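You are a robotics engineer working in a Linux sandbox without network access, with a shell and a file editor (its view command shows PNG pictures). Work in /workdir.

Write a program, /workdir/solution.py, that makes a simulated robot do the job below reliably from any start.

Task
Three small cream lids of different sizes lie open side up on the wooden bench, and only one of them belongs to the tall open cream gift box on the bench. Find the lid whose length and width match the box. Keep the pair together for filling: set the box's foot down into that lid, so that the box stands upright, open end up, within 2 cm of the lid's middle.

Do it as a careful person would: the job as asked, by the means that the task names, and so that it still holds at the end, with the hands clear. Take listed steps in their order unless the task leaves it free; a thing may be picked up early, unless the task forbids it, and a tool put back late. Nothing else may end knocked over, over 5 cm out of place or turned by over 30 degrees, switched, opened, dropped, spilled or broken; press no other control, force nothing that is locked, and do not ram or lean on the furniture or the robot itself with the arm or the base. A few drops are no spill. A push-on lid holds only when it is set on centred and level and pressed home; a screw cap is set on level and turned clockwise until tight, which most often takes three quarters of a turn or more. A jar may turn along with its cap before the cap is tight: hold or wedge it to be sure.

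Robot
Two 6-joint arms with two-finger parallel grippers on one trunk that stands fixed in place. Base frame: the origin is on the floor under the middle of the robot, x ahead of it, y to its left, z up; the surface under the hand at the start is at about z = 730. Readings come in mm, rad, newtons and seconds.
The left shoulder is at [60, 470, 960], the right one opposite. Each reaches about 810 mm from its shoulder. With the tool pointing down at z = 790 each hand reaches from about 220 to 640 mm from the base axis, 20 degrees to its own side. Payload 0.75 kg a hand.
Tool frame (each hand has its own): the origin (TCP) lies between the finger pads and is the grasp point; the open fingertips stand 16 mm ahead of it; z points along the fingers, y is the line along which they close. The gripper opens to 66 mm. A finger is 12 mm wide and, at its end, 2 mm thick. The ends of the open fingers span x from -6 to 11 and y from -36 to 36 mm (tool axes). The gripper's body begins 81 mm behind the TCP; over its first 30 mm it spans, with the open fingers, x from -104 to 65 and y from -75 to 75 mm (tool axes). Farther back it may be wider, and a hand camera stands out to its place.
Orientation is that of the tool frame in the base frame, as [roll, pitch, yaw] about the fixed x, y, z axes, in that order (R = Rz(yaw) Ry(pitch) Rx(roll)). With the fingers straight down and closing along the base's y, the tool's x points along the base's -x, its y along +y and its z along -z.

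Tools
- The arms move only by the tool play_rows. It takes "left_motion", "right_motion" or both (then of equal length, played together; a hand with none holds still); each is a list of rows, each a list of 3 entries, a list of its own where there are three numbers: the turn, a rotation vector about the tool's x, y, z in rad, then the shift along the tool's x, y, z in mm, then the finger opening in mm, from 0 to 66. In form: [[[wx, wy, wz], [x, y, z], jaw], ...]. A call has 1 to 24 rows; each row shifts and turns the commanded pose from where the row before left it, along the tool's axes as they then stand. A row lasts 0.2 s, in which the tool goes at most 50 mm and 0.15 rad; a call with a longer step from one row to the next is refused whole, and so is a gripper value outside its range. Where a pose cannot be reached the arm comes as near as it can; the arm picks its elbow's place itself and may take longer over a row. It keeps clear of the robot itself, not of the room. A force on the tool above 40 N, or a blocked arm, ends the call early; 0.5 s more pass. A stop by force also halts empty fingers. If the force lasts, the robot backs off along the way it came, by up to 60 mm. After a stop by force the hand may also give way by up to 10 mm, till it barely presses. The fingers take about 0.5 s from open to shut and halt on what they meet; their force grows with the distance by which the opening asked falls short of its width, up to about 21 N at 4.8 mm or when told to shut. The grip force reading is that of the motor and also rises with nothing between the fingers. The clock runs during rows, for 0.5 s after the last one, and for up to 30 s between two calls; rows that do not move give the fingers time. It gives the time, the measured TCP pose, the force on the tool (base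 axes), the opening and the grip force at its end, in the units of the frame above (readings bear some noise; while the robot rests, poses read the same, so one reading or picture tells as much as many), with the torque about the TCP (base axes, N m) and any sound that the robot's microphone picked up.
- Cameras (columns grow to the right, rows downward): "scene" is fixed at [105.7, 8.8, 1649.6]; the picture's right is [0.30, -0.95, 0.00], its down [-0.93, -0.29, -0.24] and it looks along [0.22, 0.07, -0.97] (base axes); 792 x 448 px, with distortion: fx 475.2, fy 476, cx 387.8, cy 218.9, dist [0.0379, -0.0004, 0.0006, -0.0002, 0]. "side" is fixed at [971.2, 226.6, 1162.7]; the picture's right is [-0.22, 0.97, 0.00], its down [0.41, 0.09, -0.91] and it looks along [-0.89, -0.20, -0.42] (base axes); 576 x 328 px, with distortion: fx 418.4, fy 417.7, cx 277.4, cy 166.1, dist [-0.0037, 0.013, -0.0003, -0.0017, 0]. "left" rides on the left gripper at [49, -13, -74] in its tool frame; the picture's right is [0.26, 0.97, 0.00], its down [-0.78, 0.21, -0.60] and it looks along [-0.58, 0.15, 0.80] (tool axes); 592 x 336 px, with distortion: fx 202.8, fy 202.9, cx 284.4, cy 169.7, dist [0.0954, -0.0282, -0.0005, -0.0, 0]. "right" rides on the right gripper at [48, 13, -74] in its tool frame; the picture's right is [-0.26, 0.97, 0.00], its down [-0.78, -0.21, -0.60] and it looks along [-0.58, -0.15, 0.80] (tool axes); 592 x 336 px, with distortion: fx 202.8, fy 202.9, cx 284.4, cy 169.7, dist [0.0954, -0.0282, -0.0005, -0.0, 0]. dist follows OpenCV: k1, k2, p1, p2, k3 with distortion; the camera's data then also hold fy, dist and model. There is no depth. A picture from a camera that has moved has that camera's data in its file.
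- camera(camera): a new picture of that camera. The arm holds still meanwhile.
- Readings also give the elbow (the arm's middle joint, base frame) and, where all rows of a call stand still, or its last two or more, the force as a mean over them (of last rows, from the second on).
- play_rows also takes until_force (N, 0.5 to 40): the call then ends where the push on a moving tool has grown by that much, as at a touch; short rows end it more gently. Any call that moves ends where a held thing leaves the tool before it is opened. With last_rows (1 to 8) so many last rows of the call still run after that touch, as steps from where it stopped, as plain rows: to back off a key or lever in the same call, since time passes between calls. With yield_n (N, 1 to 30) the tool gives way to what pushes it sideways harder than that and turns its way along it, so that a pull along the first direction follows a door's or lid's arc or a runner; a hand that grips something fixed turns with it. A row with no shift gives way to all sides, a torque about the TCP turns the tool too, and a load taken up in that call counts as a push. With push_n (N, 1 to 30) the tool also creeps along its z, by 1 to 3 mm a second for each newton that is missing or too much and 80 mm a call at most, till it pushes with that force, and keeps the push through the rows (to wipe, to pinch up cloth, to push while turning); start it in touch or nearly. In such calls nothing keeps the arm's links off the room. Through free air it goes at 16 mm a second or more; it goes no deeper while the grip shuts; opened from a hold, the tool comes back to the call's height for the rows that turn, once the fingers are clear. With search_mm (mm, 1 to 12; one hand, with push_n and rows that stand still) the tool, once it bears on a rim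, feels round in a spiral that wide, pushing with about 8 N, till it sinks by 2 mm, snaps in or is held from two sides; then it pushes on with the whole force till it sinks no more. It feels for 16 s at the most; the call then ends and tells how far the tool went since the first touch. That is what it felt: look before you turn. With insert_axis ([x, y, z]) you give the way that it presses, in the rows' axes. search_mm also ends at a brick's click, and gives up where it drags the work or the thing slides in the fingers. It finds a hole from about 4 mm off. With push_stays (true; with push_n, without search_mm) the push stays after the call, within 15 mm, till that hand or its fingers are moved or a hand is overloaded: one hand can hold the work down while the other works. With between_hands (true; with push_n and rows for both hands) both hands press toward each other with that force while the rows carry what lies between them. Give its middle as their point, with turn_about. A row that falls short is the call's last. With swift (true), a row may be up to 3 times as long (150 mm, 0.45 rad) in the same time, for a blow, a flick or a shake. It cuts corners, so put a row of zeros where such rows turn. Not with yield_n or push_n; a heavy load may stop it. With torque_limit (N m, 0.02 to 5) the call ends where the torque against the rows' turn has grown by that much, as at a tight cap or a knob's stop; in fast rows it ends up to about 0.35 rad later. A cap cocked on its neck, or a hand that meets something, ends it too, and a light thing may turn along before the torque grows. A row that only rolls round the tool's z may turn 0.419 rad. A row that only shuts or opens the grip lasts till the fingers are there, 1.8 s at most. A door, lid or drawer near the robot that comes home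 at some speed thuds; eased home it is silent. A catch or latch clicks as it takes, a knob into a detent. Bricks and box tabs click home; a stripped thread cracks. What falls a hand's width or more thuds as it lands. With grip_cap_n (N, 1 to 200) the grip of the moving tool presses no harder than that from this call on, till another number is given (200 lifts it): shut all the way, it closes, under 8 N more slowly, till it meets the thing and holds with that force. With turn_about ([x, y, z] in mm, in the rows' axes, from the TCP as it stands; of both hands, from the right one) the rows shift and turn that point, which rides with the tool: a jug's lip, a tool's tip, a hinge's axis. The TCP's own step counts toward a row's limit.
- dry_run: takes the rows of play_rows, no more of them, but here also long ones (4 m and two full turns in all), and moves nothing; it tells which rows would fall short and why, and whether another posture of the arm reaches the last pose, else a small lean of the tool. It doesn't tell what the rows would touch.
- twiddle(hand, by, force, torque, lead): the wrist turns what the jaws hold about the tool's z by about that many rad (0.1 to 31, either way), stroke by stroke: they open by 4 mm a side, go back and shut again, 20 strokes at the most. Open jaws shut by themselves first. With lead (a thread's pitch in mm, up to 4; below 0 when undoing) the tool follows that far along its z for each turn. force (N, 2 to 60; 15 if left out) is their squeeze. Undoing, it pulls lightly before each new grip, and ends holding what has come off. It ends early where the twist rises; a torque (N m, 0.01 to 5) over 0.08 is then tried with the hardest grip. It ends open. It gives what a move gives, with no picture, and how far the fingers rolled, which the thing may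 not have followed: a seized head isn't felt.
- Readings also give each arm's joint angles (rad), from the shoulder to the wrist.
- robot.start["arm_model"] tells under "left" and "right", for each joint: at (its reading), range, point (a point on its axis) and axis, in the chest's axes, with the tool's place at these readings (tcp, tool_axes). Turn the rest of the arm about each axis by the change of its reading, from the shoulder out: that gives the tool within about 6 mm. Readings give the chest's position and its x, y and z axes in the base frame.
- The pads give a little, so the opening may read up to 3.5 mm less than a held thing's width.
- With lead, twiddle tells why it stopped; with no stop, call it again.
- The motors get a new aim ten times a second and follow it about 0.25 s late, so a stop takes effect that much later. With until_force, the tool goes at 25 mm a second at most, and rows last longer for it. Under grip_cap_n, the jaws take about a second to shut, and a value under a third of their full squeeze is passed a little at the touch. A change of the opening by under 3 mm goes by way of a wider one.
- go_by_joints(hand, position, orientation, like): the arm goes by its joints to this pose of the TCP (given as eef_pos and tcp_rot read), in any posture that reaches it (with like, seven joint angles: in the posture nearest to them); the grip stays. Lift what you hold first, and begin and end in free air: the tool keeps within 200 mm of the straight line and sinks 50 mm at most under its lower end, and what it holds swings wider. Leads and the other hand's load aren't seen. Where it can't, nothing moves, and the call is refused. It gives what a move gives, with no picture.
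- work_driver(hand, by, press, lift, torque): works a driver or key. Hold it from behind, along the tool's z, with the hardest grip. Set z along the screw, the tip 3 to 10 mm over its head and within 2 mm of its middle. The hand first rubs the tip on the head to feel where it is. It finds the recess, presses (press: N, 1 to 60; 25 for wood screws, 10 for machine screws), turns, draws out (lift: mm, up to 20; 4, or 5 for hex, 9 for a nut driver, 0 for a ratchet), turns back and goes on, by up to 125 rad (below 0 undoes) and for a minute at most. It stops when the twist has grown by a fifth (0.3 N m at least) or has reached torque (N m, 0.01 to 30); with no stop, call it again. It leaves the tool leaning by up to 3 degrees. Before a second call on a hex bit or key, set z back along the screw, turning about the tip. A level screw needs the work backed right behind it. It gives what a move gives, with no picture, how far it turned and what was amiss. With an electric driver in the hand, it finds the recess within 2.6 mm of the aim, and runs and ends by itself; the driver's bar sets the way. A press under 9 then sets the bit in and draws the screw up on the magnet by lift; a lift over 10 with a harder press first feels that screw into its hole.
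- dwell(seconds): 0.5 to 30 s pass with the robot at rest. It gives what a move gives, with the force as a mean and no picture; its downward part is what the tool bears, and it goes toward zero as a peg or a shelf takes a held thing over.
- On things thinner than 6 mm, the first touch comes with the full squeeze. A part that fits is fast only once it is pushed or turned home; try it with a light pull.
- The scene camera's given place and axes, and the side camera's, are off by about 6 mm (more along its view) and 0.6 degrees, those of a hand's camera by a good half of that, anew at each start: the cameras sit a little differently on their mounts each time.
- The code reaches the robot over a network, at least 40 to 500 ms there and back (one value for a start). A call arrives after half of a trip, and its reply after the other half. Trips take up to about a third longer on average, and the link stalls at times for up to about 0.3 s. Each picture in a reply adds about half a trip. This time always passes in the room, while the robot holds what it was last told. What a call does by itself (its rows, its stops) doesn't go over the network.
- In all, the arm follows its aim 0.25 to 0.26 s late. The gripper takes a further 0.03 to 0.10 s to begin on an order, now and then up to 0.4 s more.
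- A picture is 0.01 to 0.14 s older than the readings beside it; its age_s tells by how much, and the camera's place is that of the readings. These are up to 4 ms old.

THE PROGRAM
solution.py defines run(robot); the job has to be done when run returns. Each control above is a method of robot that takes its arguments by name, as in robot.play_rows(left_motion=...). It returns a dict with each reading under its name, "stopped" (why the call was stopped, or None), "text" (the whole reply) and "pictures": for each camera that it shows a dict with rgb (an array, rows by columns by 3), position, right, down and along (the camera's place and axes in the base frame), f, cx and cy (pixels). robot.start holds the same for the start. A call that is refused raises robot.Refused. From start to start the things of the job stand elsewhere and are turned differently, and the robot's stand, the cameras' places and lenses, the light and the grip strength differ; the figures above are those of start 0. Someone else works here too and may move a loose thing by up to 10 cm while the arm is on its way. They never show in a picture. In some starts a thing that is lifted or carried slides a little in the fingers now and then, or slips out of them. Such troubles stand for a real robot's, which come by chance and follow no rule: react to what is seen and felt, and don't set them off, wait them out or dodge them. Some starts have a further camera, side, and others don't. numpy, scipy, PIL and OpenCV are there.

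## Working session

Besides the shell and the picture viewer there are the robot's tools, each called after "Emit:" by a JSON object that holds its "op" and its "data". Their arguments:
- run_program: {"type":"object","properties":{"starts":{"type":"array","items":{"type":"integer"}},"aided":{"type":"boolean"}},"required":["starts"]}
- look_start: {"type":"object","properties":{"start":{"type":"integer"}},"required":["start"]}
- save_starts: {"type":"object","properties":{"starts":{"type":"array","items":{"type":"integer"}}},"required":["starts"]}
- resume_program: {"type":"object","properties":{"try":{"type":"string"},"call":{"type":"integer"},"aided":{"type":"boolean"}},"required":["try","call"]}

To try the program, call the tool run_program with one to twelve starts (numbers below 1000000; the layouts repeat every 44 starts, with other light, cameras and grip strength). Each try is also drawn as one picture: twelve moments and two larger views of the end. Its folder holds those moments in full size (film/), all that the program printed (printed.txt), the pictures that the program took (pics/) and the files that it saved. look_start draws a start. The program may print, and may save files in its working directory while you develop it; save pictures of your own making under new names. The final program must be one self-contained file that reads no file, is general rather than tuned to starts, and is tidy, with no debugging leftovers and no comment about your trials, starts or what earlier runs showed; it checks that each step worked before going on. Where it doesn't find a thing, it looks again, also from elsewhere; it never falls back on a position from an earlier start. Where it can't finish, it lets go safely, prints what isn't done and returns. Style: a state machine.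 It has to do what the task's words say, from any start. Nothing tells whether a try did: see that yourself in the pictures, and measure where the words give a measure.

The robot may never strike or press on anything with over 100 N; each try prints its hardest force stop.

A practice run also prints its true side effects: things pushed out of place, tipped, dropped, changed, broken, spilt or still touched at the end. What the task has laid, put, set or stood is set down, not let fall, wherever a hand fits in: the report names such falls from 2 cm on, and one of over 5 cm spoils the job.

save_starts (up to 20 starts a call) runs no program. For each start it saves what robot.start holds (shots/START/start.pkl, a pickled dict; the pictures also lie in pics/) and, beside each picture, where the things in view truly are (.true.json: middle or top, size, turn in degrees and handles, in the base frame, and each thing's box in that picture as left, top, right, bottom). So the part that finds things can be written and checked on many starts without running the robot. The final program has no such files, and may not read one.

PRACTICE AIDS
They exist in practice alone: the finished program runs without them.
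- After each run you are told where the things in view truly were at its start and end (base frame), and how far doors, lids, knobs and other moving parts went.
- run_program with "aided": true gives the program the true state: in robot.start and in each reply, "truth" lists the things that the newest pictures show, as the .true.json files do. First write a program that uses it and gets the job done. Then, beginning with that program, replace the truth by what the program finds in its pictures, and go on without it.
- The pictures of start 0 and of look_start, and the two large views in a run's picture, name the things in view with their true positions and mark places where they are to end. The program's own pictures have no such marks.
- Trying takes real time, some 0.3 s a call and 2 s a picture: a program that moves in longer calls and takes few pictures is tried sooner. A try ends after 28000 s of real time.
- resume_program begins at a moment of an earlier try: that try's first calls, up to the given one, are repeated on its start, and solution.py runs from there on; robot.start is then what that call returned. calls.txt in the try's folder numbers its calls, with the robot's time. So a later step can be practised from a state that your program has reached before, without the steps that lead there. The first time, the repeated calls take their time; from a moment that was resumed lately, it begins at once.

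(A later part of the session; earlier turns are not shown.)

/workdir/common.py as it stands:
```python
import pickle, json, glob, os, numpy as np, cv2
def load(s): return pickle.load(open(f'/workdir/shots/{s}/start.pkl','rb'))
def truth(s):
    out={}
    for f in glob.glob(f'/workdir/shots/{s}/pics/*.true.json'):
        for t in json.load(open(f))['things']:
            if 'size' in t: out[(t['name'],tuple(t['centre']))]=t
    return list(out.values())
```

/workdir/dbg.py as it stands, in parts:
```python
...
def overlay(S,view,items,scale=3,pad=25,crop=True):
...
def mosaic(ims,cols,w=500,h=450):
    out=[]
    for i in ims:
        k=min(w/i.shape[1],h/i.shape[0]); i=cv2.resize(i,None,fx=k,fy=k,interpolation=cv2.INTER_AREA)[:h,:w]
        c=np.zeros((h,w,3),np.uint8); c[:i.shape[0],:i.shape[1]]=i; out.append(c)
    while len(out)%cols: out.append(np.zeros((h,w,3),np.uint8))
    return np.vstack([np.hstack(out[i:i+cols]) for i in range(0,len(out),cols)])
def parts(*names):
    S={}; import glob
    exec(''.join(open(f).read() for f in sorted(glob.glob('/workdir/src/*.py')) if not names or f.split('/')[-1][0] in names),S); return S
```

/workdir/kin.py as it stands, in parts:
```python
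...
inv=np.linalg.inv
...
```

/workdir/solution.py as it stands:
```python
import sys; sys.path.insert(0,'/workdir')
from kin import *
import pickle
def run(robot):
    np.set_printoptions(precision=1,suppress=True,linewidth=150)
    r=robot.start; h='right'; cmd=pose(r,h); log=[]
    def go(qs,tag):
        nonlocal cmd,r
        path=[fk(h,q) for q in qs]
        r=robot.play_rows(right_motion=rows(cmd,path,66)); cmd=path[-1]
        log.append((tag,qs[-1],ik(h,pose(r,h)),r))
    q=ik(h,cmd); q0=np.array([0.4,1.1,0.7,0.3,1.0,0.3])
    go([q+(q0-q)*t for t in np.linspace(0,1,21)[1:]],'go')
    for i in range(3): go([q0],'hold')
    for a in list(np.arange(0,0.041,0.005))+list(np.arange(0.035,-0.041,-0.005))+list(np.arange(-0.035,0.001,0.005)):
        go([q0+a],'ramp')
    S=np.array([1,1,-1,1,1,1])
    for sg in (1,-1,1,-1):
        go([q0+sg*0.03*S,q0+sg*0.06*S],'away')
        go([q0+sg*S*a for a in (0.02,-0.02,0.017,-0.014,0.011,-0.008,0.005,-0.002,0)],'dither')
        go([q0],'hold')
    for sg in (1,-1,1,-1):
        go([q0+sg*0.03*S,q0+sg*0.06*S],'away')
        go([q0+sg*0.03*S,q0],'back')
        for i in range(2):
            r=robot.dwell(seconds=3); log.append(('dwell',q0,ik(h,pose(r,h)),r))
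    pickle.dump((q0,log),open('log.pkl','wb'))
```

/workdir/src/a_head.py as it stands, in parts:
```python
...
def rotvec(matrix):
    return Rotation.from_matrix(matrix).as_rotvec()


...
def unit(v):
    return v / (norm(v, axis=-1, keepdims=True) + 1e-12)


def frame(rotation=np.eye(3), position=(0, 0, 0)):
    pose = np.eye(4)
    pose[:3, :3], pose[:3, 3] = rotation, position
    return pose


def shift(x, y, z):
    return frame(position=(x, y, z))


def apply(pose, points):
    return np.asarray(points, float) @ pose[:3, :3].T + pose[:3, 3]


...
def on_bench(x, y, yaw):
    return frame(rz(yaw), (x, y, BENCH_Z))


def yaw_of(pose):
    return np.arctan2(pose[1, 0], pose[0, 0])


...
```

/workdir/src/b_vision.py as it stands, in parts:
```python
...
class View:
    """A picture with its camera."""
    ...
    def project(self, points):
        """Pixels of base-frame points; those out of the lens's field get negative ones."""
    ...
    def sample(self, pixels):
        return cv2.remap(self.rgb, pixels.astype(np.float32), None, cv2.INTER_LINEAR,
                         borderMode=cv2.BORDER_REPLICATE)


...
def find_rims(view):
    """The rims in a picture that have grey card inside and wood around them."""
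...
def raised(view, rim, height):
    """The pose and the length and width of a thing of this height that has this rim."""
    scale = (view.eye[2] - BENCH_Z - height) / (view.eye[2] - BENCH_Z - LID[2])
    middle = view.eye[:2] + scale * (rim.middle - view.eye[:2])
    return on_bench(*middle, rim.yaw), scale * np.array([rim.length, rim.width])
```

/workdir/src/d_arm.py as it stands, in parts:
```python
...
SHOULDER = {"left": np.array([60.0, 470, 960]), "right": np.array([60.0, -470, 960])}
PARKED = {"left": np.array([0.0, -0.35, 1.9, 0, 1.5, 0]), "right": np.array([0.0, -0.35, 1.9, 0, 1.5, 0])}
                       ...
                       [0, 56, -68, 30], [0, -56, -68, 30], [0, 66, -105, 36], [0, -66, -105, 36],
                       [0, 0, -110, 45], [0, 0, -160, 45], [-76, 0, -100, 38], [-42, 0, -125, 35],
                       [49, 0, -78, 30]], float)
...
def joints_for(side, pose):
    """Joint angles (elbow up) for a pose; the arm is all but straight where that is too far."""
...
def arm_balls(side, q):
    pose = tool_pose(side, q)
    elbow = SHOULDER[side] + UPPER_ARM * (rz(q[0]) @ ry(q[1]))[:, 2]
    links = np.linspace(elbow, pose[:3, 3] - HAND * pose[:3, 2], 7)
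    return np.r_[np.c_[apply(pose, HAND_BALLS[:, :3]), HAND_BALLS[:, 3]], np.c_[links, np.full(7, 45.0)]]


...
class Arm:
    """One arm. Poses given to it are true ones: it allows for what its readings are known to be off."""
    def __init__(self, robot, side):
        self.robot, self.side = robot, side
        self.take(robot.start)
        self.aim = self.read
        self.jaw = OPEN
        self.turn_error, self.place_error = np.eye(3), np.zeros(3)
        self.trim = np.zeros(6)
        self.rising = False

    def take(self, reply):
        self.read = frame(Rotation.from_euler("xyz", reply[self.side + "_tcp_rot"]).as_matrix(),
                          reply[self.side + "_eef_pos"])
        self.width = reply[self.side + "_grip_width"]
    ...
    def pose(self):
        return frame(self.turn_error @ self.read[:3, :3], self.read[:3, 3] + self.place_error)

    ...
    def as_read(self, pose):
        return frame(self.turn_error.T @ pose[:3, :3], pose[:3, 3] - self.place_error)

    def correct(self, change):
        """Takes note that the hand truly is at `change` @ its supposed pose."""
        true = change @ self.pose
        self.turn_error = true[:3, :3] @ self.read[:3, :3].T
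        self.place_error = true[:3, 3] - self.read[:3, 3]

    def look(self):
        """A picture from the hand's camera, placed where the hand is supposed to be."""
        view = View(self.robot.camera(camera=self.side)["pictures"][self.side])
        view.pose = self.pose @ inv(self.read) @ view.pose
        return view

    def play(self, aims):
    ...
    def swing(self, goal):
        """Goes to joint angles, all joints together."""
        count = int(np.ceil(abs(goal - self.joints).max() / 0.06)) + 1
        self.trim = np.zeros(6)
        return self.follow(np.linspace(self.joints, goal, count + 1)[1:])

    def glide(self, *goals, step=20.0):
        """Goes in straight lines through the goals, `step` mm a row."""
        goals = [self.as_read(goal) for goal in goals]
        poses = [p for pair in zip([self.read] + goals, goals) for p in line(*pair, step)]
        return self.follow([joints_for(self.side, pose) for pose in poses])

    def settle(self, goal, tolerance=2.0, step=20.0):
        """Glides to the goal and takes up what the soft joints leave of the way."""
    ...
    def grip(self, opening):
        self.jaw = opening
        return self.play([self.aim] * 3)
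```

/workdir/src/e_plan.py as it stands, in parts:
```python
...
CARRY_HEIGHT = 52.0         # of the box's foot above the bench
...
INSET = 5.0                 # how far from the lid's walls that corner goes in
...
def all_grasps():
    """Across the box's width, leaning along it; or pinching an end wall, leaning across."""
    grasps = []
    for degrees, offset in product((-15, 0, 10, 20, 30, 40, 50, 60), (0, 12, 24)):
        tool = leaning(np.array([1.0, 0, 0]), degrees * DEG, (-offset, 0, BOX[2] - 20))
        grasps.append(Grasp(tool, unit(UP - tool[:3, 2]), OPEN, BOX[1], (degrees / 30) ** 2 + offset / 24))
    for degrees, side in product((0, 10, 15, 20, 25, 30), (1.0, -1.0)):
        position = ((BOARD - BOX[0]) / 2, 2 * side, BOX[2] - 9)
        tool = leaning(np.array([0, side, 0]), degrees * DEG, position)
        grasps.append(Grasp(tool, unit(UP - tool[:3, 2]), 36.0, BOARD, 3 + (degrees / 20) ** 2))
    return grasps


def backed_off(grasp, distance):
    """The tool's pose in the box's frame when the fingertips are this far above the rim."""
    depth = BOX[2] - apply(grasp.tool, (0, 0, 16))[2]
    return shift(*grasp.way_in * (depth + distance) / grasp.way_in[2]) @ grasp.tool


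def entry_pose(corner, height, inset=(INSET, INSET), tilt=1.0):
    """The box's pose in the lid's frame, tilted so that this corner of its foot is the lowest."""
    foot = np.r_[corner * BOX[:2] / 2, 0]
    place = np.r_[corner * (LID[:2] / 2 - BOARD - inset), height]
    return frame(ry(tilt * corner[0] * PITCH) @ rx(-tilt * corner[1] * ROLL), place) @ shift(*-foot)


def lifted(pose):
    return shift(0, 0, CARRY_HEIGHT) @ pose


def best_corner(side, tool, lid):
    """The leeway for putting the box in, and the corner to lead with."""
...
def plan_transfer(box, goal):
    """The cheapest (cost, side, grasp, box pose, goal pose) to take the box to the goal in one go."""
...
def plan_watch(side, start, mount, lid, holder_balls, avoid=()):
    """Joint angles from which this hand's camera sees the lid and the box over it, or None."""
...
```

View /workdir/v/a.png

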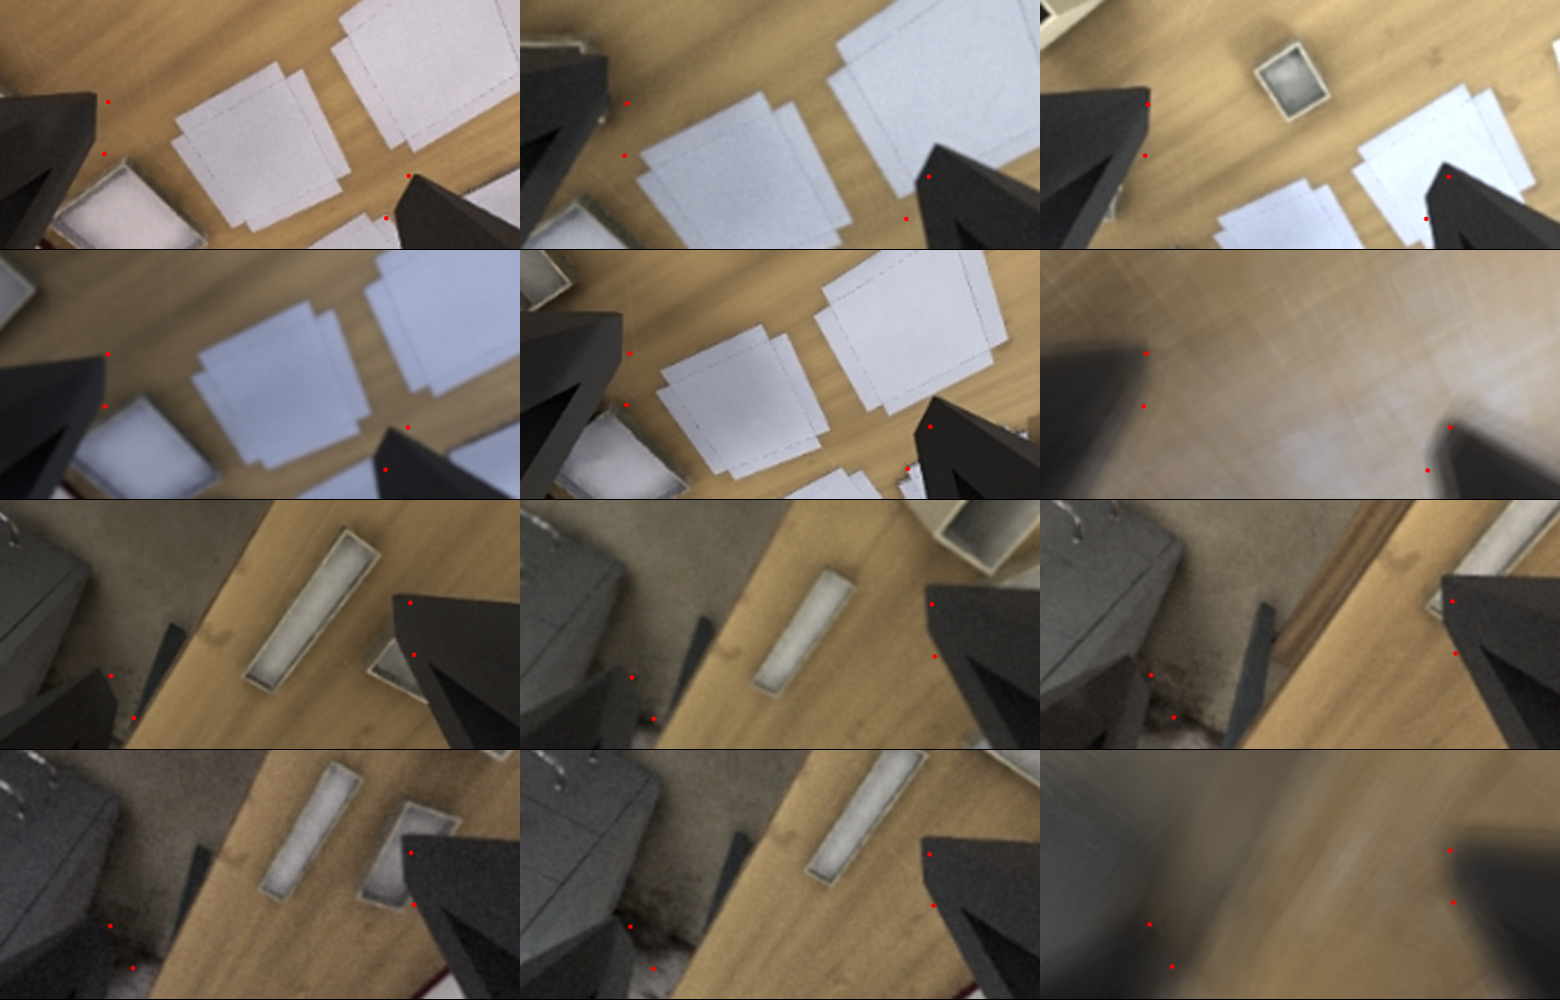

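```bash
cd /workdir; cat > t_tip2.py <<'E'
from common import *; from dbg import *
from scipy.optimize import minimize
S=parts('a','b','c','d','e'); globals().update(S)
np.set_printoptions(precision=1,suppress=True,linewidth=150)
data=[]
for h in ('left','right'):
    for s in range(32):
        st=load(s); v=View(st['pictures'][h])
        tool=frame(Rotation.from_euler('xyz',st[h+'_tcp_rot']).as_matrix(),st[h+'_eef_pos'])
        v.pose=inv(tool)@v.pose; v.rgb=cv2.GaussianBlur(v.rgb,(0,0),0.8); data.append(v)
def score(v,F,shifts):
    tot=0
    for sg in (1,-1):
        P=(F+(0,33,0))*(1,sg,1); mid=v.project(P.mean(0))
        for a,b in zip(P,P[1:]):
            pts=np.linspace(a,b,9)[1:-1]; e=v.project(np.array([a,b])); n=unit(e[1]-e[0])[::-1]*(1,-1); n*=np.sign(n@(e.mean(0)-mid))
            px=v.project(pts+shifts[:,None]); o=v.sample(px+1.2*n)[...,0]; i=v.sample(px-1.2*n)[...,0]
            tot=tot+((o-i)/(v.sample(px+3*n)[...,0]+10)).mean(1)
    return tot/6
g=np.array(list(product(np.arange(-9,9.1,1.5),repeat=3))); g2=np.array(list(product(np.arange(-1.5,1.6,.3),repeat=3)))
F=np.array([[11,12,-10],[6,0,16],[-4,0,16],[-8,0,-10.]])
for it in range(5):
    sh=[];sc=[]
    for v in data:
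        s=g[score(v,F,g).argmax()]; k=score(v,F,s+g2); sh.append(s+g2[k.argmax()]); sc.append(k.max())
    sh=np.array(sh); sc=np.array(sc); good=sc>np.percentile(sc,35)
    print(F.ravel(),'mean',sh[good].mean(0),'sd',sh[good].std(0),'score',np.percentile(sc,[5,35,65,95])*100, 'L',sh[:32][good[:32]].mean(0),'R',sh[32:][good[32:]].mean(0))
    m=sh[good].mean(0)*(1,0,1); F=F+m; sh-=m
    def mk(x): G=F.copy(); G[0,:2]+=x[:2]; G[1]+=x[2:5]; G[2]+=x[5:8]; G[3,:2]+=x[8:]; return G
    idx=np.flatnonzero(good)[::2]
    r=minimize(lambda x:-np.mean([score(data[i],mk(x),sh[i][None])[0] for i in idx])+1e-4*x@x,np.zeros(10),method='Powell',options=dict(maxiter=2,xtol=0.05))
    F=mk(r.x)
print(F)
ims=[]
for i in (0,1,2,3,36,40):
    v=data[i]; im=cv2.resize((v.rgb-15).astype(np.uint8)[70:230,140:430,::-1].copy(),None,fx=2,fy=2)
    for sg in (1,-1):
        cv2.polylines(im,[((v.project((F+(0,33,0))*(1,sg,1)+sh[i])-(140,70)+.25)*2*16).astype(np.int32)],False,(0,0,255),1,cv2.LINE_AA,4)
    ims.append(im)
cv2.imwrite('v/a.png',mosaic(ims,3,520,290))
E
time python3 t_tip2.py
```

```text
[ 11.  12. -10.   6.   0.  16.  -4.   0.  16.  -8.   0. -10.] mean [ 3.2 -0.4  0.3] sd [3.2 2.2 3.6] score [20.1 26.8 34.3 41. ] L [ 3.4 -0.9 -0. ] R [2.6 1.2 1.4]
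[14.3 12.1 -9.7  9.2 -0.1 16.  -1.  -0.1 15.9 -6.   0.5 -9.7] mean [ 0.1 -0.5 -0.2] sd [3.4 2.2 4.1] score [20.6 25.5 34.4 43. ] L [ 0.2 -0.9 -0.5] R [-0.5  0.9  0.9]
[14.4 12.4 -9.9  9.3 -0.  15.8 -1.  -0.1 15.6 -6.5  0.7 -9.9] mean [-0.1 -0.4  0.1] sd [3.3 2.2 4.3] score [20.7 25.9 35.1 43.5] L [ 0.  -0.8 -0.1] R [-0.6  0.9  1. ]
[14.  13.4 -9.8  9.3 -0.1 16.  -0.7 -0.2 15.4 -8.   1.2 -9.8] mean [-0.  -0.3  0.1] sd [3.2 2.  4.1] score [21.3 26.3 36.1 44.1] L [ 0.1 -0.7 -0.1] R [-0.5  0.9  0.7]
[13.9 13.5 -9.7  9.3 -0.1 16.1 -0.8 -0.2 15.5 -8.   1.3 -9.7] mean [-0.  -0.3  0. ] sd [3.2 2.  4.1] score [21.4 26.4 36.1 44.1] L [ 0.1 -0.7 -0.1] R [-0.5  0.9  0.6]
[[13.9 13.4 -9.6]
 [ 9.3 -0.1 16.1]
 [-0.8 -0.2 15.6]
 [-8.   1.3 -9.6]]
real	0m31.964s
user	0m31.702s
sys	0m0.400s
```

View /workdir/v/a.png

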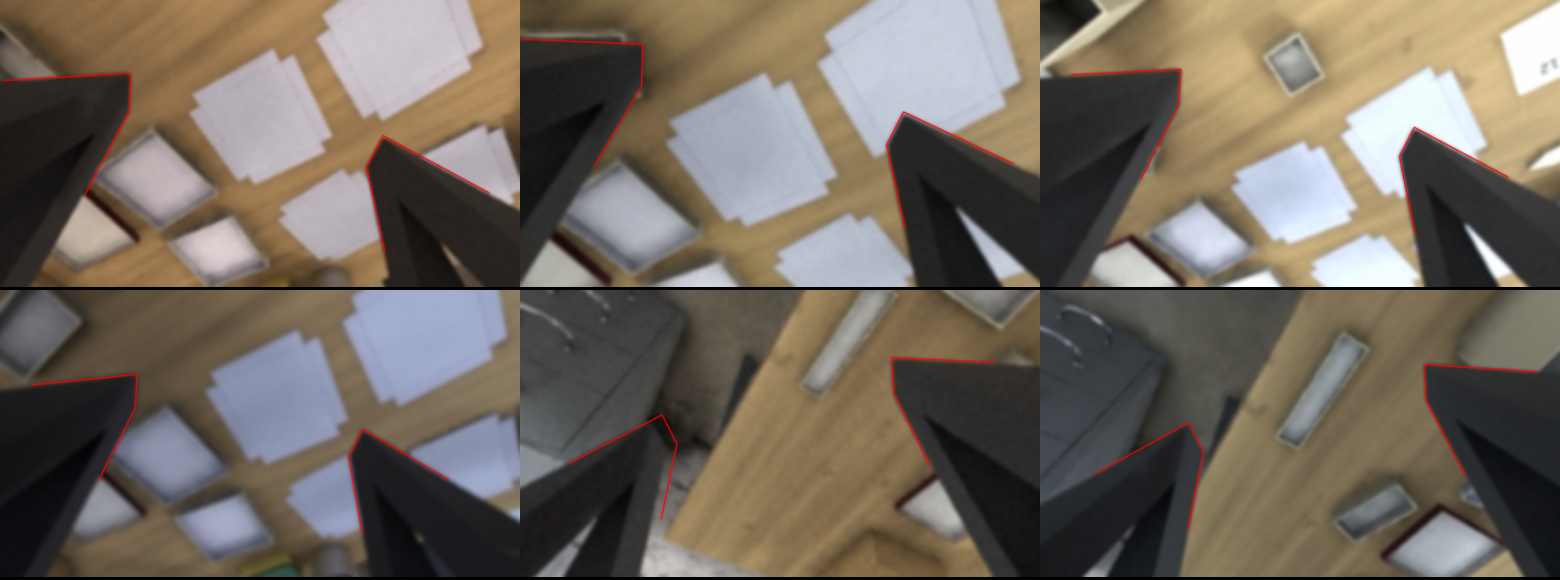

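```bash
cd /workdir/src; python3 - <<'E'
s=open('c_fit.py').read()
s+='''# A fingertip's outline in the tool frame, from the finger's inner face, and the
# shifts by which a hand's camera may sit off its given place.
FINGER = np.array([[13.9, 13.4, -9.6], [9.3, 0, 16.1], [-0.8, 0, 15.6], [-8.0, 1.3, -9.6]])
MOUNT_SHIFTS = np.array(list(product(np.arange(-11, 11.1, 1.0), repeat=3)))


def finger_votes(view, tool, opening):
    """For each shift of the camera: how well the fingertips' dark outline then fits the picture."""
    votes = np.zeros(len(MOUNT_SHIFTS))
    for side in (1, -1):
        corners = (FINGER + (0, opening / 2, 0)) * (1, side, 1)
        pixels = view.project(apply(tool, corners))
        for i in range(3):
            outward = unit(pixels[i + 1] - pixels[i])[::-1] * (1, -1)
            outward *= np.sign(outward @ (pixels[i] - pixels.mean(0)))
            edge = np.linspace(corners[i], corners[i + 1], 9)[1:-1]
            edge = view.project(apply(tool, edge - MOUNT_SHIFTS[:, None]))
            inside, outside, beyond = (view.sample(edge + d * outward)[..., 0] for d in (-1.2, 1.2, 3))
            votes += np.mean((outside - inside) / (beyond + 10) * (inside < 1.3 * view.black), 1)
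    return votes


'''
open('c_fit.py','w').write(s)
s=open('d_arm.py').read()
s=s.replace("[-76, 0, -100, 38]","[-84, 0, -104, 42]")
s=s.replace('''        self.rising = False

''','''        self.rising = False
        self.mount = inv(self.read) @ View(robot.start["pictures"][side]).pose
        self.mount_votes = -0.002 * np.sum(MOUNT_SHIFTS ** 2, 1)

''')
s=s.replace('''    def look(self):
        """A picture from the hand's camera, placed where the hand is supposed to be."""
        view = View(self.robot.camera(camera=self.side)["pictures"][self.side])
        view.pose = self.pose @ inv(self.read) @ view.pose
        return view
''','''    def look(self, at_fingers=False):
        """A picture from the hand's camera; the open fingers in it can tell how that sits on the hand."""
        view = View(self.robot.camera(camera=self.side)["pictures"][self.side])
        self.read = view.pose @ inv(self.mount)
        if at_fingers:
            self.mount_votes += finger_votes(view, self.read, self.width)
        view.pose = self.pose @ shift(*MOUNT_SHIFTS[self.mount_votes.argmax()]) @ self.mount
        return view
''')
open('d_arm.py','w').write(s)
s=open('e_plan.py').read()
s=s.replace("2 * side, BOX[2] - 9)","4.5 * side, BOX[2] - 4)")
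open('e_plan.py','w').write(s)
E
cat > f_job.py <<'E'
# ------------------------------------------------------------------- the job

HAND_SPREAD = np.r_[[4 * DEG] * 3, [12.0] * 3]


def identify(view):
    """The poses of the box and of the lid that matches it; None for what the picture lacks."""
    rims = [rim for rim in find_rims(view) if rim.score > 0.7]
    boxes = [rim for rim in rims if rim.shade > 0.35 and abs(raised(view, rim, BOX[2])[1] - BOX[:2]).max() < 8]
    box, size = None, BOX[:2]
    if boxes:
        darkest = max(boxes, key=lambda rim: rim.shade)
        rims = [rim for rim in rims if norm(rim.middle - darkest.middle) > 20]
        box, size = raised(view, darkest, BOX[2])
    lids = [raised(view, rim, LID[2]) for rim in rims if rim.shade < 0.6]
    lids = [(abs(measured - size - LID_EXCESS).max(), pose) for pose, measured in lids]
    misfit, lid = min(lids, key=lambda pair: pair[0], default=(np.inf, None))
    return box, (lid if misfit < 8 else None)


class Job:
    def __init__(self, robot):
        self.robot = robot
        self.arms = {side: Arm(robot, side) for side in SHOULDER}
        self.attempt = 0

    def survey(self):
        for side, arm in self.arms.items():
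            arm.swing(PARKED[side])
        view = View(self.robot.camera(camera="scene")["pictures"]["scene"])
        self.box, self.lid = identify(view)
        if self.box is None or self.lid is None:
            return None
        return self.plan

    def plan(self):
        _, side, self.grasp, self.box, self.lid = plan_transfer(self.box, self.lid)
        self.holder = self.arms[side]
        self.watcher = self.arms["left" if side == "right" else "right"]
        return self.approach

    def sight_box(self, spread, sweep):
        view = self.holder.look(at_fingers=True)
        fit = search_box(view, BOX, self.box, view.eye, spread, sweep=sweep)
        if fit.support < 0.6:
            return False
        self.holder.correct(self.box @ inv(fit.pose))
        return True

    def approach(self):
        arm, grasp = self.holder, self.grasp
        above = joints_for(arm.side, arm.as_read(self.box @ backed_off(grasp, 45)))
        arm.swing(above - 0.2 * np.eye(6)[1])
        arm.swing(above)
        if not self.sight_box(HAND_SPREAD, 11 * DEG):
            return None
        arm.jaw = grasp.opening
        for distance in (20, 6):
            arm.settle(self.box @ backed_off(grasp, distance))
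            if not self.sight_box(HAND_SPREAD / 2, 5 * DEG):
                return None
        return self.pick

    def pick(self):
        arm, grasp = self.holder, self.grasp
        arm.settle(self.box @ grasp.tool, step=8)
        self.sight_box(HAND_SPREAD / 3, 3 * DEG)
        arm.settle(self.box @ grasp.tool, step=8)
        arm.grip(0)
        self.tool = inv(self.box) @ arm.pose
        arm.settle(shift(0, 0, CARRY_HEIGHT) @ arm.pose, tolerance=6, step=10)
        self.see_held()
        return self.carry

    def see_held(self):
        view = self.holder.look()
        tool = self.holder.pose
        fit = search_box(view, BOX, tool @ inv(self.tool), tool[:3, 3], np.r_[[5 * DEG] * 3, [4.0] * 3], sweep=5 * DEG)
        if fit.support > 0.5:
            self.tool = inv(fit.pose) @ tool
        return fit.support > 0.5

    def held(self):
        return self.holder.pose @ inv(self.tool)

    def carry(self):
        self.holder.settle(lifted(self.lid) @ self.tool, tolerance=6)
        self.see_held()
        return self.post_watcher

    def post_watcher(self):
        holder, watcher = self.holder, self.watcher
        _, self.corner = best_corner(holder.side, self.tool, self.lid)
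        poses = (lifted(self.lid), self.lid, self.lid @ entry_pose(self.corner, LID[2]))
        balls = np.concatenate([arm_balls(holder.side, joints_for(holder.side, holder.as_read(p @ self.tool))) for p in poses])
        q = plan_watch(watcher.side, watcher.joints, watcher.mount, self.lid, balls)
        watcher.swing(q)
        self.robot.dwell(seconds=1.0)
        view = watcher.look()
        fit = search_box(view, LID, self.lid, view.eye, HAND_SPREAD, (self.held(), BOX))
        change = self.lid @ inv(fit.pose)
        watcher.correct(change)
        view.pose = change @ view.pose
        fit = search_box(view, BOX, self.held(), holder.pose[:3, 3], HAND_SPREAD, (self.lid, LID))
        holder.correct(fit.pose @ inv(self.held()))
        return self.align

    def watch(self):
        view, held = self.watcher.look(), self.held()
        lid = search_box(view, LID, self.lid, self.lid[:3, 3], (0.3 * DEG, 0.3 * DEG, 4 * DEG, 4, 4, 0.5), (held, BOX), 3 * DEG)
        if lid.support > 0.5:
            self.lid = on_bench(*lid.pose[:2, 3], yaw_of(lid.pose))
        box = search_box(view, BOX, held, self.holder.pose[:3, 3], HAND_SPREAD / 3, (self.lid, LID), 3 * DEG)
        if box.support > 0.5:
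            self.holder.correct(box.pose @ inv(held))
        return inv(self.lid) @ self.held()

    def align(self):
        for height in (14, 7, 7, 7, 7):
            goal = entry_pose(self.corner, LID[2] + height)
            self.holder.settle(self.lid @ goal @ self.tool, step=8)
            now = self.watch()
            foot = np.r_[self.corner * BOX[:2] / 2, 0]
            miss = apply(now, foot) - apply(goal, foot)
            if height < 10 and norm(miss[:2]) < 2 and gap(now, goal)[1] < 1.5 * DEG:
                break
        return self.insert

    def insert(self):
        arm, corner, lid = self.holder, self.corner, self.lid
        for height, inset in ((-6, (INSET, INSET)), (-8, (-3, INSET)), (-10, (-3, -3))):
            arm.glide(lid @ entry_pose(corner, LID[2] + height, inset) @ self.tool, step=2)
            self.watch()
        arm.glide(self.lid @ shift(0, 0, 10) @ self.tool, step=3)
        self.watch()
        arm.glide(self.lid @ shift(0, 0, -2) @ self.tool, step=3)
        self.watch()
        return self.release

    def release(self):
        arm = self.holder
        arm.grip(self.grasp.opening)
        box = self.held()
        arm.glide(box @ backed_off(self.grasp, 30), step=8)
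        self.tool = inv(box) @ arm.pose
        self.watch()
        return None


def run(robot):
    job = Job(robot)
    state = job.survey
    while state:
        state = state()
E
cd /workdir; cat > devtail.py <<'E'

# ======================= DEV LOGGING =======================
import sys, pickle, time
sys.path.insert(0,'/workdir')
import dbg
np.set_printoptions(precision=1,suppress=True,linewidth=200)
_S=globals(); _LOG=[]; _IMS=[]; _state=['']; _job=[None]; _n=[0]
_search=search_box
def search_box(view,size,guess,pivot,spread,blocker=None,*a,**k):
    f=_search(view,size,guess,pivot,spread,blocker,*a,**k)
    C=f.pose@inv(guess); c=apply(guess,(0,0,0))
    print(f"   fit#{len(_IMS)} {'box' if size[2]>50 else 'lid'} sup {f.support:.2f} n {f.pieces:.0f} d",apply(C,c)-c,rotvec(C[:3,:3])/DEG)
    _LOG.append(dict(kind='fit',state=_state[0],rgb=(view.rgb-15).astype(np.uint8),view={k:v for k,v in view.__dict__.items() if k!='rgb'},pose=view.pose.copy(),args=(size,guess,pivot,spread,blocker,a,k),fit=tuple(f),call=_n[0]))
    try:
        im=dbg.overlay(_S,view,[(size,guess,blocker,(255,0,0)),(size,f.pose,blocker,(0,0,255))],pad=30).copy()
        cv2.putText(im,f'{len(_IMS)} {_state[0]} {f.support:.2f}',(5,22),0,0.8,(0,255,0),2)
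    except Exception as e: im=np.zeros((50,50,3),np.uint8)
    _IMS.append(im); cv2.imwrite(f'fit{len(_IMS)-1:02d}.jpg',im)
    return f
class _Robot:
    def __init__(s,r): s.r=r; s.start=r.start
    def __getattr__(s,name):
        f=getattr(s.r,name)
        def g(**k):
            r=f(**k); _n[0]+=1
            _LOG.append(dict(kind=name,state=_state[0],args=k,call=_n[0],reply={a:b for a,b in r.items() if a not in('pictures',)}))
            if r.get('stopped'): print('   STOPPED call',_n[0],name,r['stopped'])
            if name=='camera' and 'truth' in r:
                t=[(x['name'][10:],x['centre'],x['yaw'],x['tilt']) for x in r['truth'] if x['name'].startswith('wide')]
                if t!=getattr(g,'last',None) and t!=_job[-1]: print('   truth',t); _job.append(t)
            return r
        return g
def _wrap(name,after):
    if not hasattr(Job,name): return
    f=getattr(Job,name)
    def g(self,*a,**k):
        r=f(self,*a,**k); after(self,r); return r
    g.__name__=name; setattr(Job,name,g)
def _w(self,r):
    D=inv(self.lid)@self.held(); e=Rotation.from_matrix(D[:3,:3]).as_euler('xyz')/DEG
    last=[l for l in _LOG if l['kind']=='play_rows'][-1]['reply']; h=self.holder.side
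    print('  call',_n[0],'rel',D[:3,3],e,'corner z',apply(D,np.array(list(product((1,-1),(1,-1),(0,))))*BOX/2)[:,2],'lid',self.lid[:2,3],round(yaw_of(self.lid)/DEG,1),'aim-read',self.holder.aim[:3,3]-self.holder.read[:3,3],'F',last[h+'_contact_force'])
_wrap('watch',_w)
_wrap('see_held',lambda s,r:print('  in hand',r,s.tool[:3,3],'want',s.grasp.tool[:3,3],rotvec(s.tool[:3,:3]@s.grasp.tool[:3,:3].T)/DEG,'width',s.holder.width))
_wrap('sight_box',lambda s,r:print('  sight',r,'tool in box',(inv(s.box)@s.holder.pose)[:3,3],'mount',MOUNT_SHIFTS[s.holder.mount_votes.argmax()],'err',s.holder.place_error,rotvec(s.holder.turn_error)/DEG))
def run(robot):
    job=Job(_Robot(robot)); state=job.survey
    try:
        while state:
            _state[0]=state.__name__; print('STATE',state.__name__,'call',_n[0]); state=state()
            if _state[0]=='plan' and getattr(job,'grasp',None): print('  ',job.holder.side,'width',job.grasp.width,'lean',round(np.arccos(-job.grasp.tool[2,2])/DEG),job.grasp.tool[:3,3],'box',job.box[:2,3],round(yaw_of(job.box)/DEG),'lid',job.lid[:2,3],round(yaw_of(job.lid)/DEG))
            if _state[0]=='post_watcher': print('   corner',job.corner,'errs',[(a.place_error,rotvec(a.turn_error)/DEG) for a in (job.holder,job.watcher)])
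    finally:
        pickle.dump(_LOG,open('log.pkl','wb'))
E
cat > build.sh <<'E'
#!/bin/bash
cd /workdir; cat src/*.py > solution.py; [ "$1" = final ] || cat devtail.py >> solution.py; python3 -c "import ast;ast.parse(open('solution.py').read())"
E
chmod +x build.sh; ./build.sh
cat > show.py <<'E'
import sys,cv2,glob,dbg
run=glob.glob(f'/workdir/runs/{sys.argv[1]}*')[0]
ims=[cv2.imread(f'{run}/fit{int(i):02d}.jpg') for i in sys.argv[2:]]
cols=min(len(ims),4); cv2.imwrite('/workdir/v/a.png',dbg.mosaic(ims,cols,*((380,380) if cols==4 else (500,500))))
E
```

```text
(no output)
```

Emit:
{"op": "run_program", "data": {"starts": [1], "aided": true}}

```text
start 1: the program ran to its end; ended at 87 s after 51 calls; force stops 0; side effects: gift box broken; picture: runs/005_start1/film.png
truly, at the start (base frame, mm): wide gift box middle [356.0, -25.0, 786.0], turned -45.0 degrees; wide gift box lid middle [478.0, 10.0, 741.0], turned 106.0 degrees; slim gift box lid middle [355.0, 129.0, 741.0], turned -45.0 degrees; front left blank near short wall middle [374.0, 242.0, 731.0], turned to 0.0 degrees (shut 0.0, open 90.0); front right blank near short wall middle [488.0, 127.0, 731.0], turned to 0.0 degrees (shut 0.0, open 90.0); front left blank right long wall middle [462.0, 250.0, 731.0], turned to 0.0 degrees (shut 0.0, open 90.0); front right blank left long wall middle [498.0, 215.0, 731.0], turned to 0.0 degrees (shut 0.0, open 90.0); box blank middle [417.0, 290.0, 731.0], turned -42.0 degrees; box blank middle [537.0, 170.0, 731.0], turned -49.0 degrees; front left blank left long wall middle [373.0, 330.0, 731.0], turned to 0.0 degrees (shut 0.0, open 90.0); front right blank right long wall middle [577.0, 124.0, 731.0], turned to 0.0 degrees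 (shut 0.0, open 90.0); front left blank far short wall middle [461.0, 338.0, 731.0], turned to 0.0 degrees (shut 0.0, open 90.0); front right blank far short wall middle [587.0, 212.0, 731.0], turned to 0.0 degrees (shut 0.0, open 90.0); maroon gift box lid middle [468.0, -168.0, 736.0], turned -45.0 degrees; rear right blank near short wall middle [624.0, 261.0, 731.0], turned to 0.0 degrees (shut 0.0, open 90.0); batch card middle [269.0, 396.0, 731.0], turned -45.0 degrees
truly, at the end (base frame, mm): wide gift box middle [471.0, -2.0, 808.0], turned -77.0 degrees; wide gift box lid middle [478.0, 15.0, 741.0], turned 105.0 degrees; maroon gift box lid middle [468.0, -168.0, 736.0], turned -45.0 degrees; front right blank near short wall middle [488.0, 127.0, 731.0], turned to 0.0 degrees (shut 0.0, open 90.0); slim gift box lid middle [355.0, 129.0, 741.0], turned -45.0 degrees; front right blank right long wall middle [577.0, 124.0, 731.0], turned to 0.0 degrees (shut 0.0, open 90.0); box blank middle [537.0, 170.0, 731.0], turned -49.0 degrees; taped tray middle [640.0, 53.0, 739.0], turned -41.0 degrees; front right blank left long wall middle [498.0, 215.0, 731.0], turned to 0.0 degrees (shut 0.0, open 90.0); front right blank far short wall middle [587.0, 212.0, 731.0], turned to 0.0 degrees (shut 0.0, open 90.0); front left blank right long wall middle [462.0, 250.0, 731.0], turned to 0.0 degrees (shut 0.0, open 90.0); front left blank near short wall middle [374.0, 242.0, 731.0], turned to 0.0 degrees (shut 0.0, open 90.0); maroon box lid middle [742.0, -49.0, 738.0], turned -48.0 degrees; box blank middle [417.0, 290.0, 731.0], turned -42.0 degrees; rear right blank near short wall middle [624.0, 261.0, 731.0], turned to 0.0 degrees (shut 0.0, open 90.0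); taped tray middle [753.0, 152.0, 739.0], turned -51.0 degrees
truly, parts that move: front left blank near short wall turns from 0 (shut) to 90 (open) degrees: 0 at the start, 0 to 0 on the way, 0 at the end; front right blank near short wall turns from 0 (shut) to 90 (open) degrees: 0 at the start, 0 to 0 on the way, 0 at the end; front left blank right long wall turns from 0 (shut) to 90 (open) degrees: 0 at the start, 0 to 0 on the way, 0 at the end; front right blank left long wall turns from 0 (shut) to 90 (open) degrees: 0 at the start, 0 to 0 on the way, 0 at the end; front left blank left long wall turns from 0 (shut) to 90 (open) degrees: 0 at the start, 0 to 0 on the way, 0 at the end; front right blank right long wall turns from 0 (shut) to 90 (open) degrees: 0 at the start, 0 to 0 on the way, 0 at the end; front left blank far short wall turns from 0 (shut) to 90 (open) degrees: 0 at the start, 0 to 0 on the way, 0 at the end; front right blank far short wall turns from 0 (shut) to 90 (open) degrees: 0 at the start, 0 to 0 on the way, 0 at the end
 -0.1]
   fit#11 box sup 0.48 n 32 d [-8.3 -8.2  7. ] [-1.1  1.  -1.1]
  call 38 rel [ 4.6  3.3 34.1] [ 7.  -3.  -0.1] corner z [39.1 33.8 34.4 29.1] lid [479.7  17.4] -72.3 aim-read [ 1.2 -0.2 -1.3] F [-15.2, 15.5, -0.6]
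STATE insert call 38
   truth [('box', [471.0, -3.0, 818.0], -77.0, 6), ('box lid', [478.0, 10.0, 741.0], 106.0, 0)]
   fit#12 lid sup 0.94 n 34 d [-0.1  0.1 -0.3] [ 0.2 -0.3 -0. ]
   fit#13 box sup 0.45 n 32 d [-6.6 -7.3  5. ] [-3.2  3.2 -6.1]
  call 40 rel [ 7.6  5.5 27. ] [ 7.3 -3.4  0.1] corner z [32.5 26.9 27.2 21.6] lid [479.7  17.5] -72.4 aim-read [-0.9  1.6 -7.1] F [1.3, -2.2, 5.5]
   truth [('box', [468.0, 2.0, 813.0], -77.0, 7), ('box lid', [476.0, 13.0, 741.0], 106.0, 0)]
   fit#14 lid sup 0.80 n 28 d [-2.3  3.6 -0.4] [ 0.2 -0.4 -0. ]
   fit#15 box sup 0.54 n 34 d [-5.3 -5.2  6.2] [-3.3  3.1 -4.4]
  call 42 rel [ 9.7 -1.  28.6] [ 3.5 -6.2 -3.8] corner z [34.7 32.  25.1 22.4] lid [477.3  21.1] -72.4 aim-read [ 1.6  1.8 12.2] F [16.5, -18.3, -0.9]
   truth [('box', [465.0, 1.0, 813.0], -72.0, 9), ('box lid', [475.0, 14.0, 744.0], 106.0, 8)]
   fit#16 lid sup 0.62 n 19 d [-0.1  1.3  0.1] [ 0.  -0.   0.1]
   fit#17 box sup 0.58 n 35 d [-1.1  0.9 -0.8] [0.4 0.4 0.2]
  call 44 rel [ 9.1 -0.9 28.3] [ 7.3 -4.1  0.3] corner z [34.3 28.8 27.9 22.3] lid [477.2  22.4] -72.3 aim-read [-1.1  1.8  3.5] F [10.8, -12.8, 1.4]
   truth [('box', [471.0, 0.0, 809.0], -73.0, 2), ('box lid', [477.0, 15.0, 741.0], 106.0, 0)]
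   fit#18 lid sup 0.97 n 20 d [ 0.9 -0.2 -0.2] [-0.2 -0.  -0.5]
   fit#19 box sup 0.58 n 31 d [ 2.9  0.8 -7. ] [0.  0.2 3.5]
  call 46 rel [ 8.3  0.7 15.6] [ 0.5 -1.7  4.2] corner z [17.1 16.7 14.5 14.1] lid [478.1  22.2] -72.8 aim-read [  2.    5.3 -13.8] F [-15.3, 14.4, 5.7]
   truth [('box', [470.0, -3.0, 808.0], -76.0, 1), ('box lid', [477.0, 15.0, 741.0], 105.0, 0)]
   fit#20 lid sup 0.94 n 19 d [ 0.5 -0.3 -0. ] [-0.1 -0.  -0.3]
   fit#21 box sup 0.70 n 39 d [-0.1  2.4  7.9] [ 1.   0.8 -0. ]
  call 48 rel [ 8.  -0.9 22.5] [ 0.1 -1.   0.9] corner z [23.3 23.2 21.8 21.7] lid [478.6  21.9] -73.1 aim-read [  1.1   6.6 -17.7] F [-10.9, 9.1, 8.5]
STATE release call 48
   truth [('box', [471.0, -2.0, 808.0], -77.0, 0), ('box lid', [478.0, 15.0, 741.0], 105.0, 0)]
   fit#22 lid sup 0.67 n 17 d [0.3 0.3 0. ] [-0.1  0.   0.1]
   fit#23 box sup 0.82 n 47 d [ 2.8 -9.2 15.8] [-1.5 -0.4  0.3]
  call 51 rel [ 8.9 -2.2 23.1] [-0.5 -0.5  0.6] corner z [23.3 23.7 22.5 22.9] lid [478.9  22.2] -73.0 aim-read [ 5.5 -0.3 22.9] F [-2.2, 1.1, -8.2]
```

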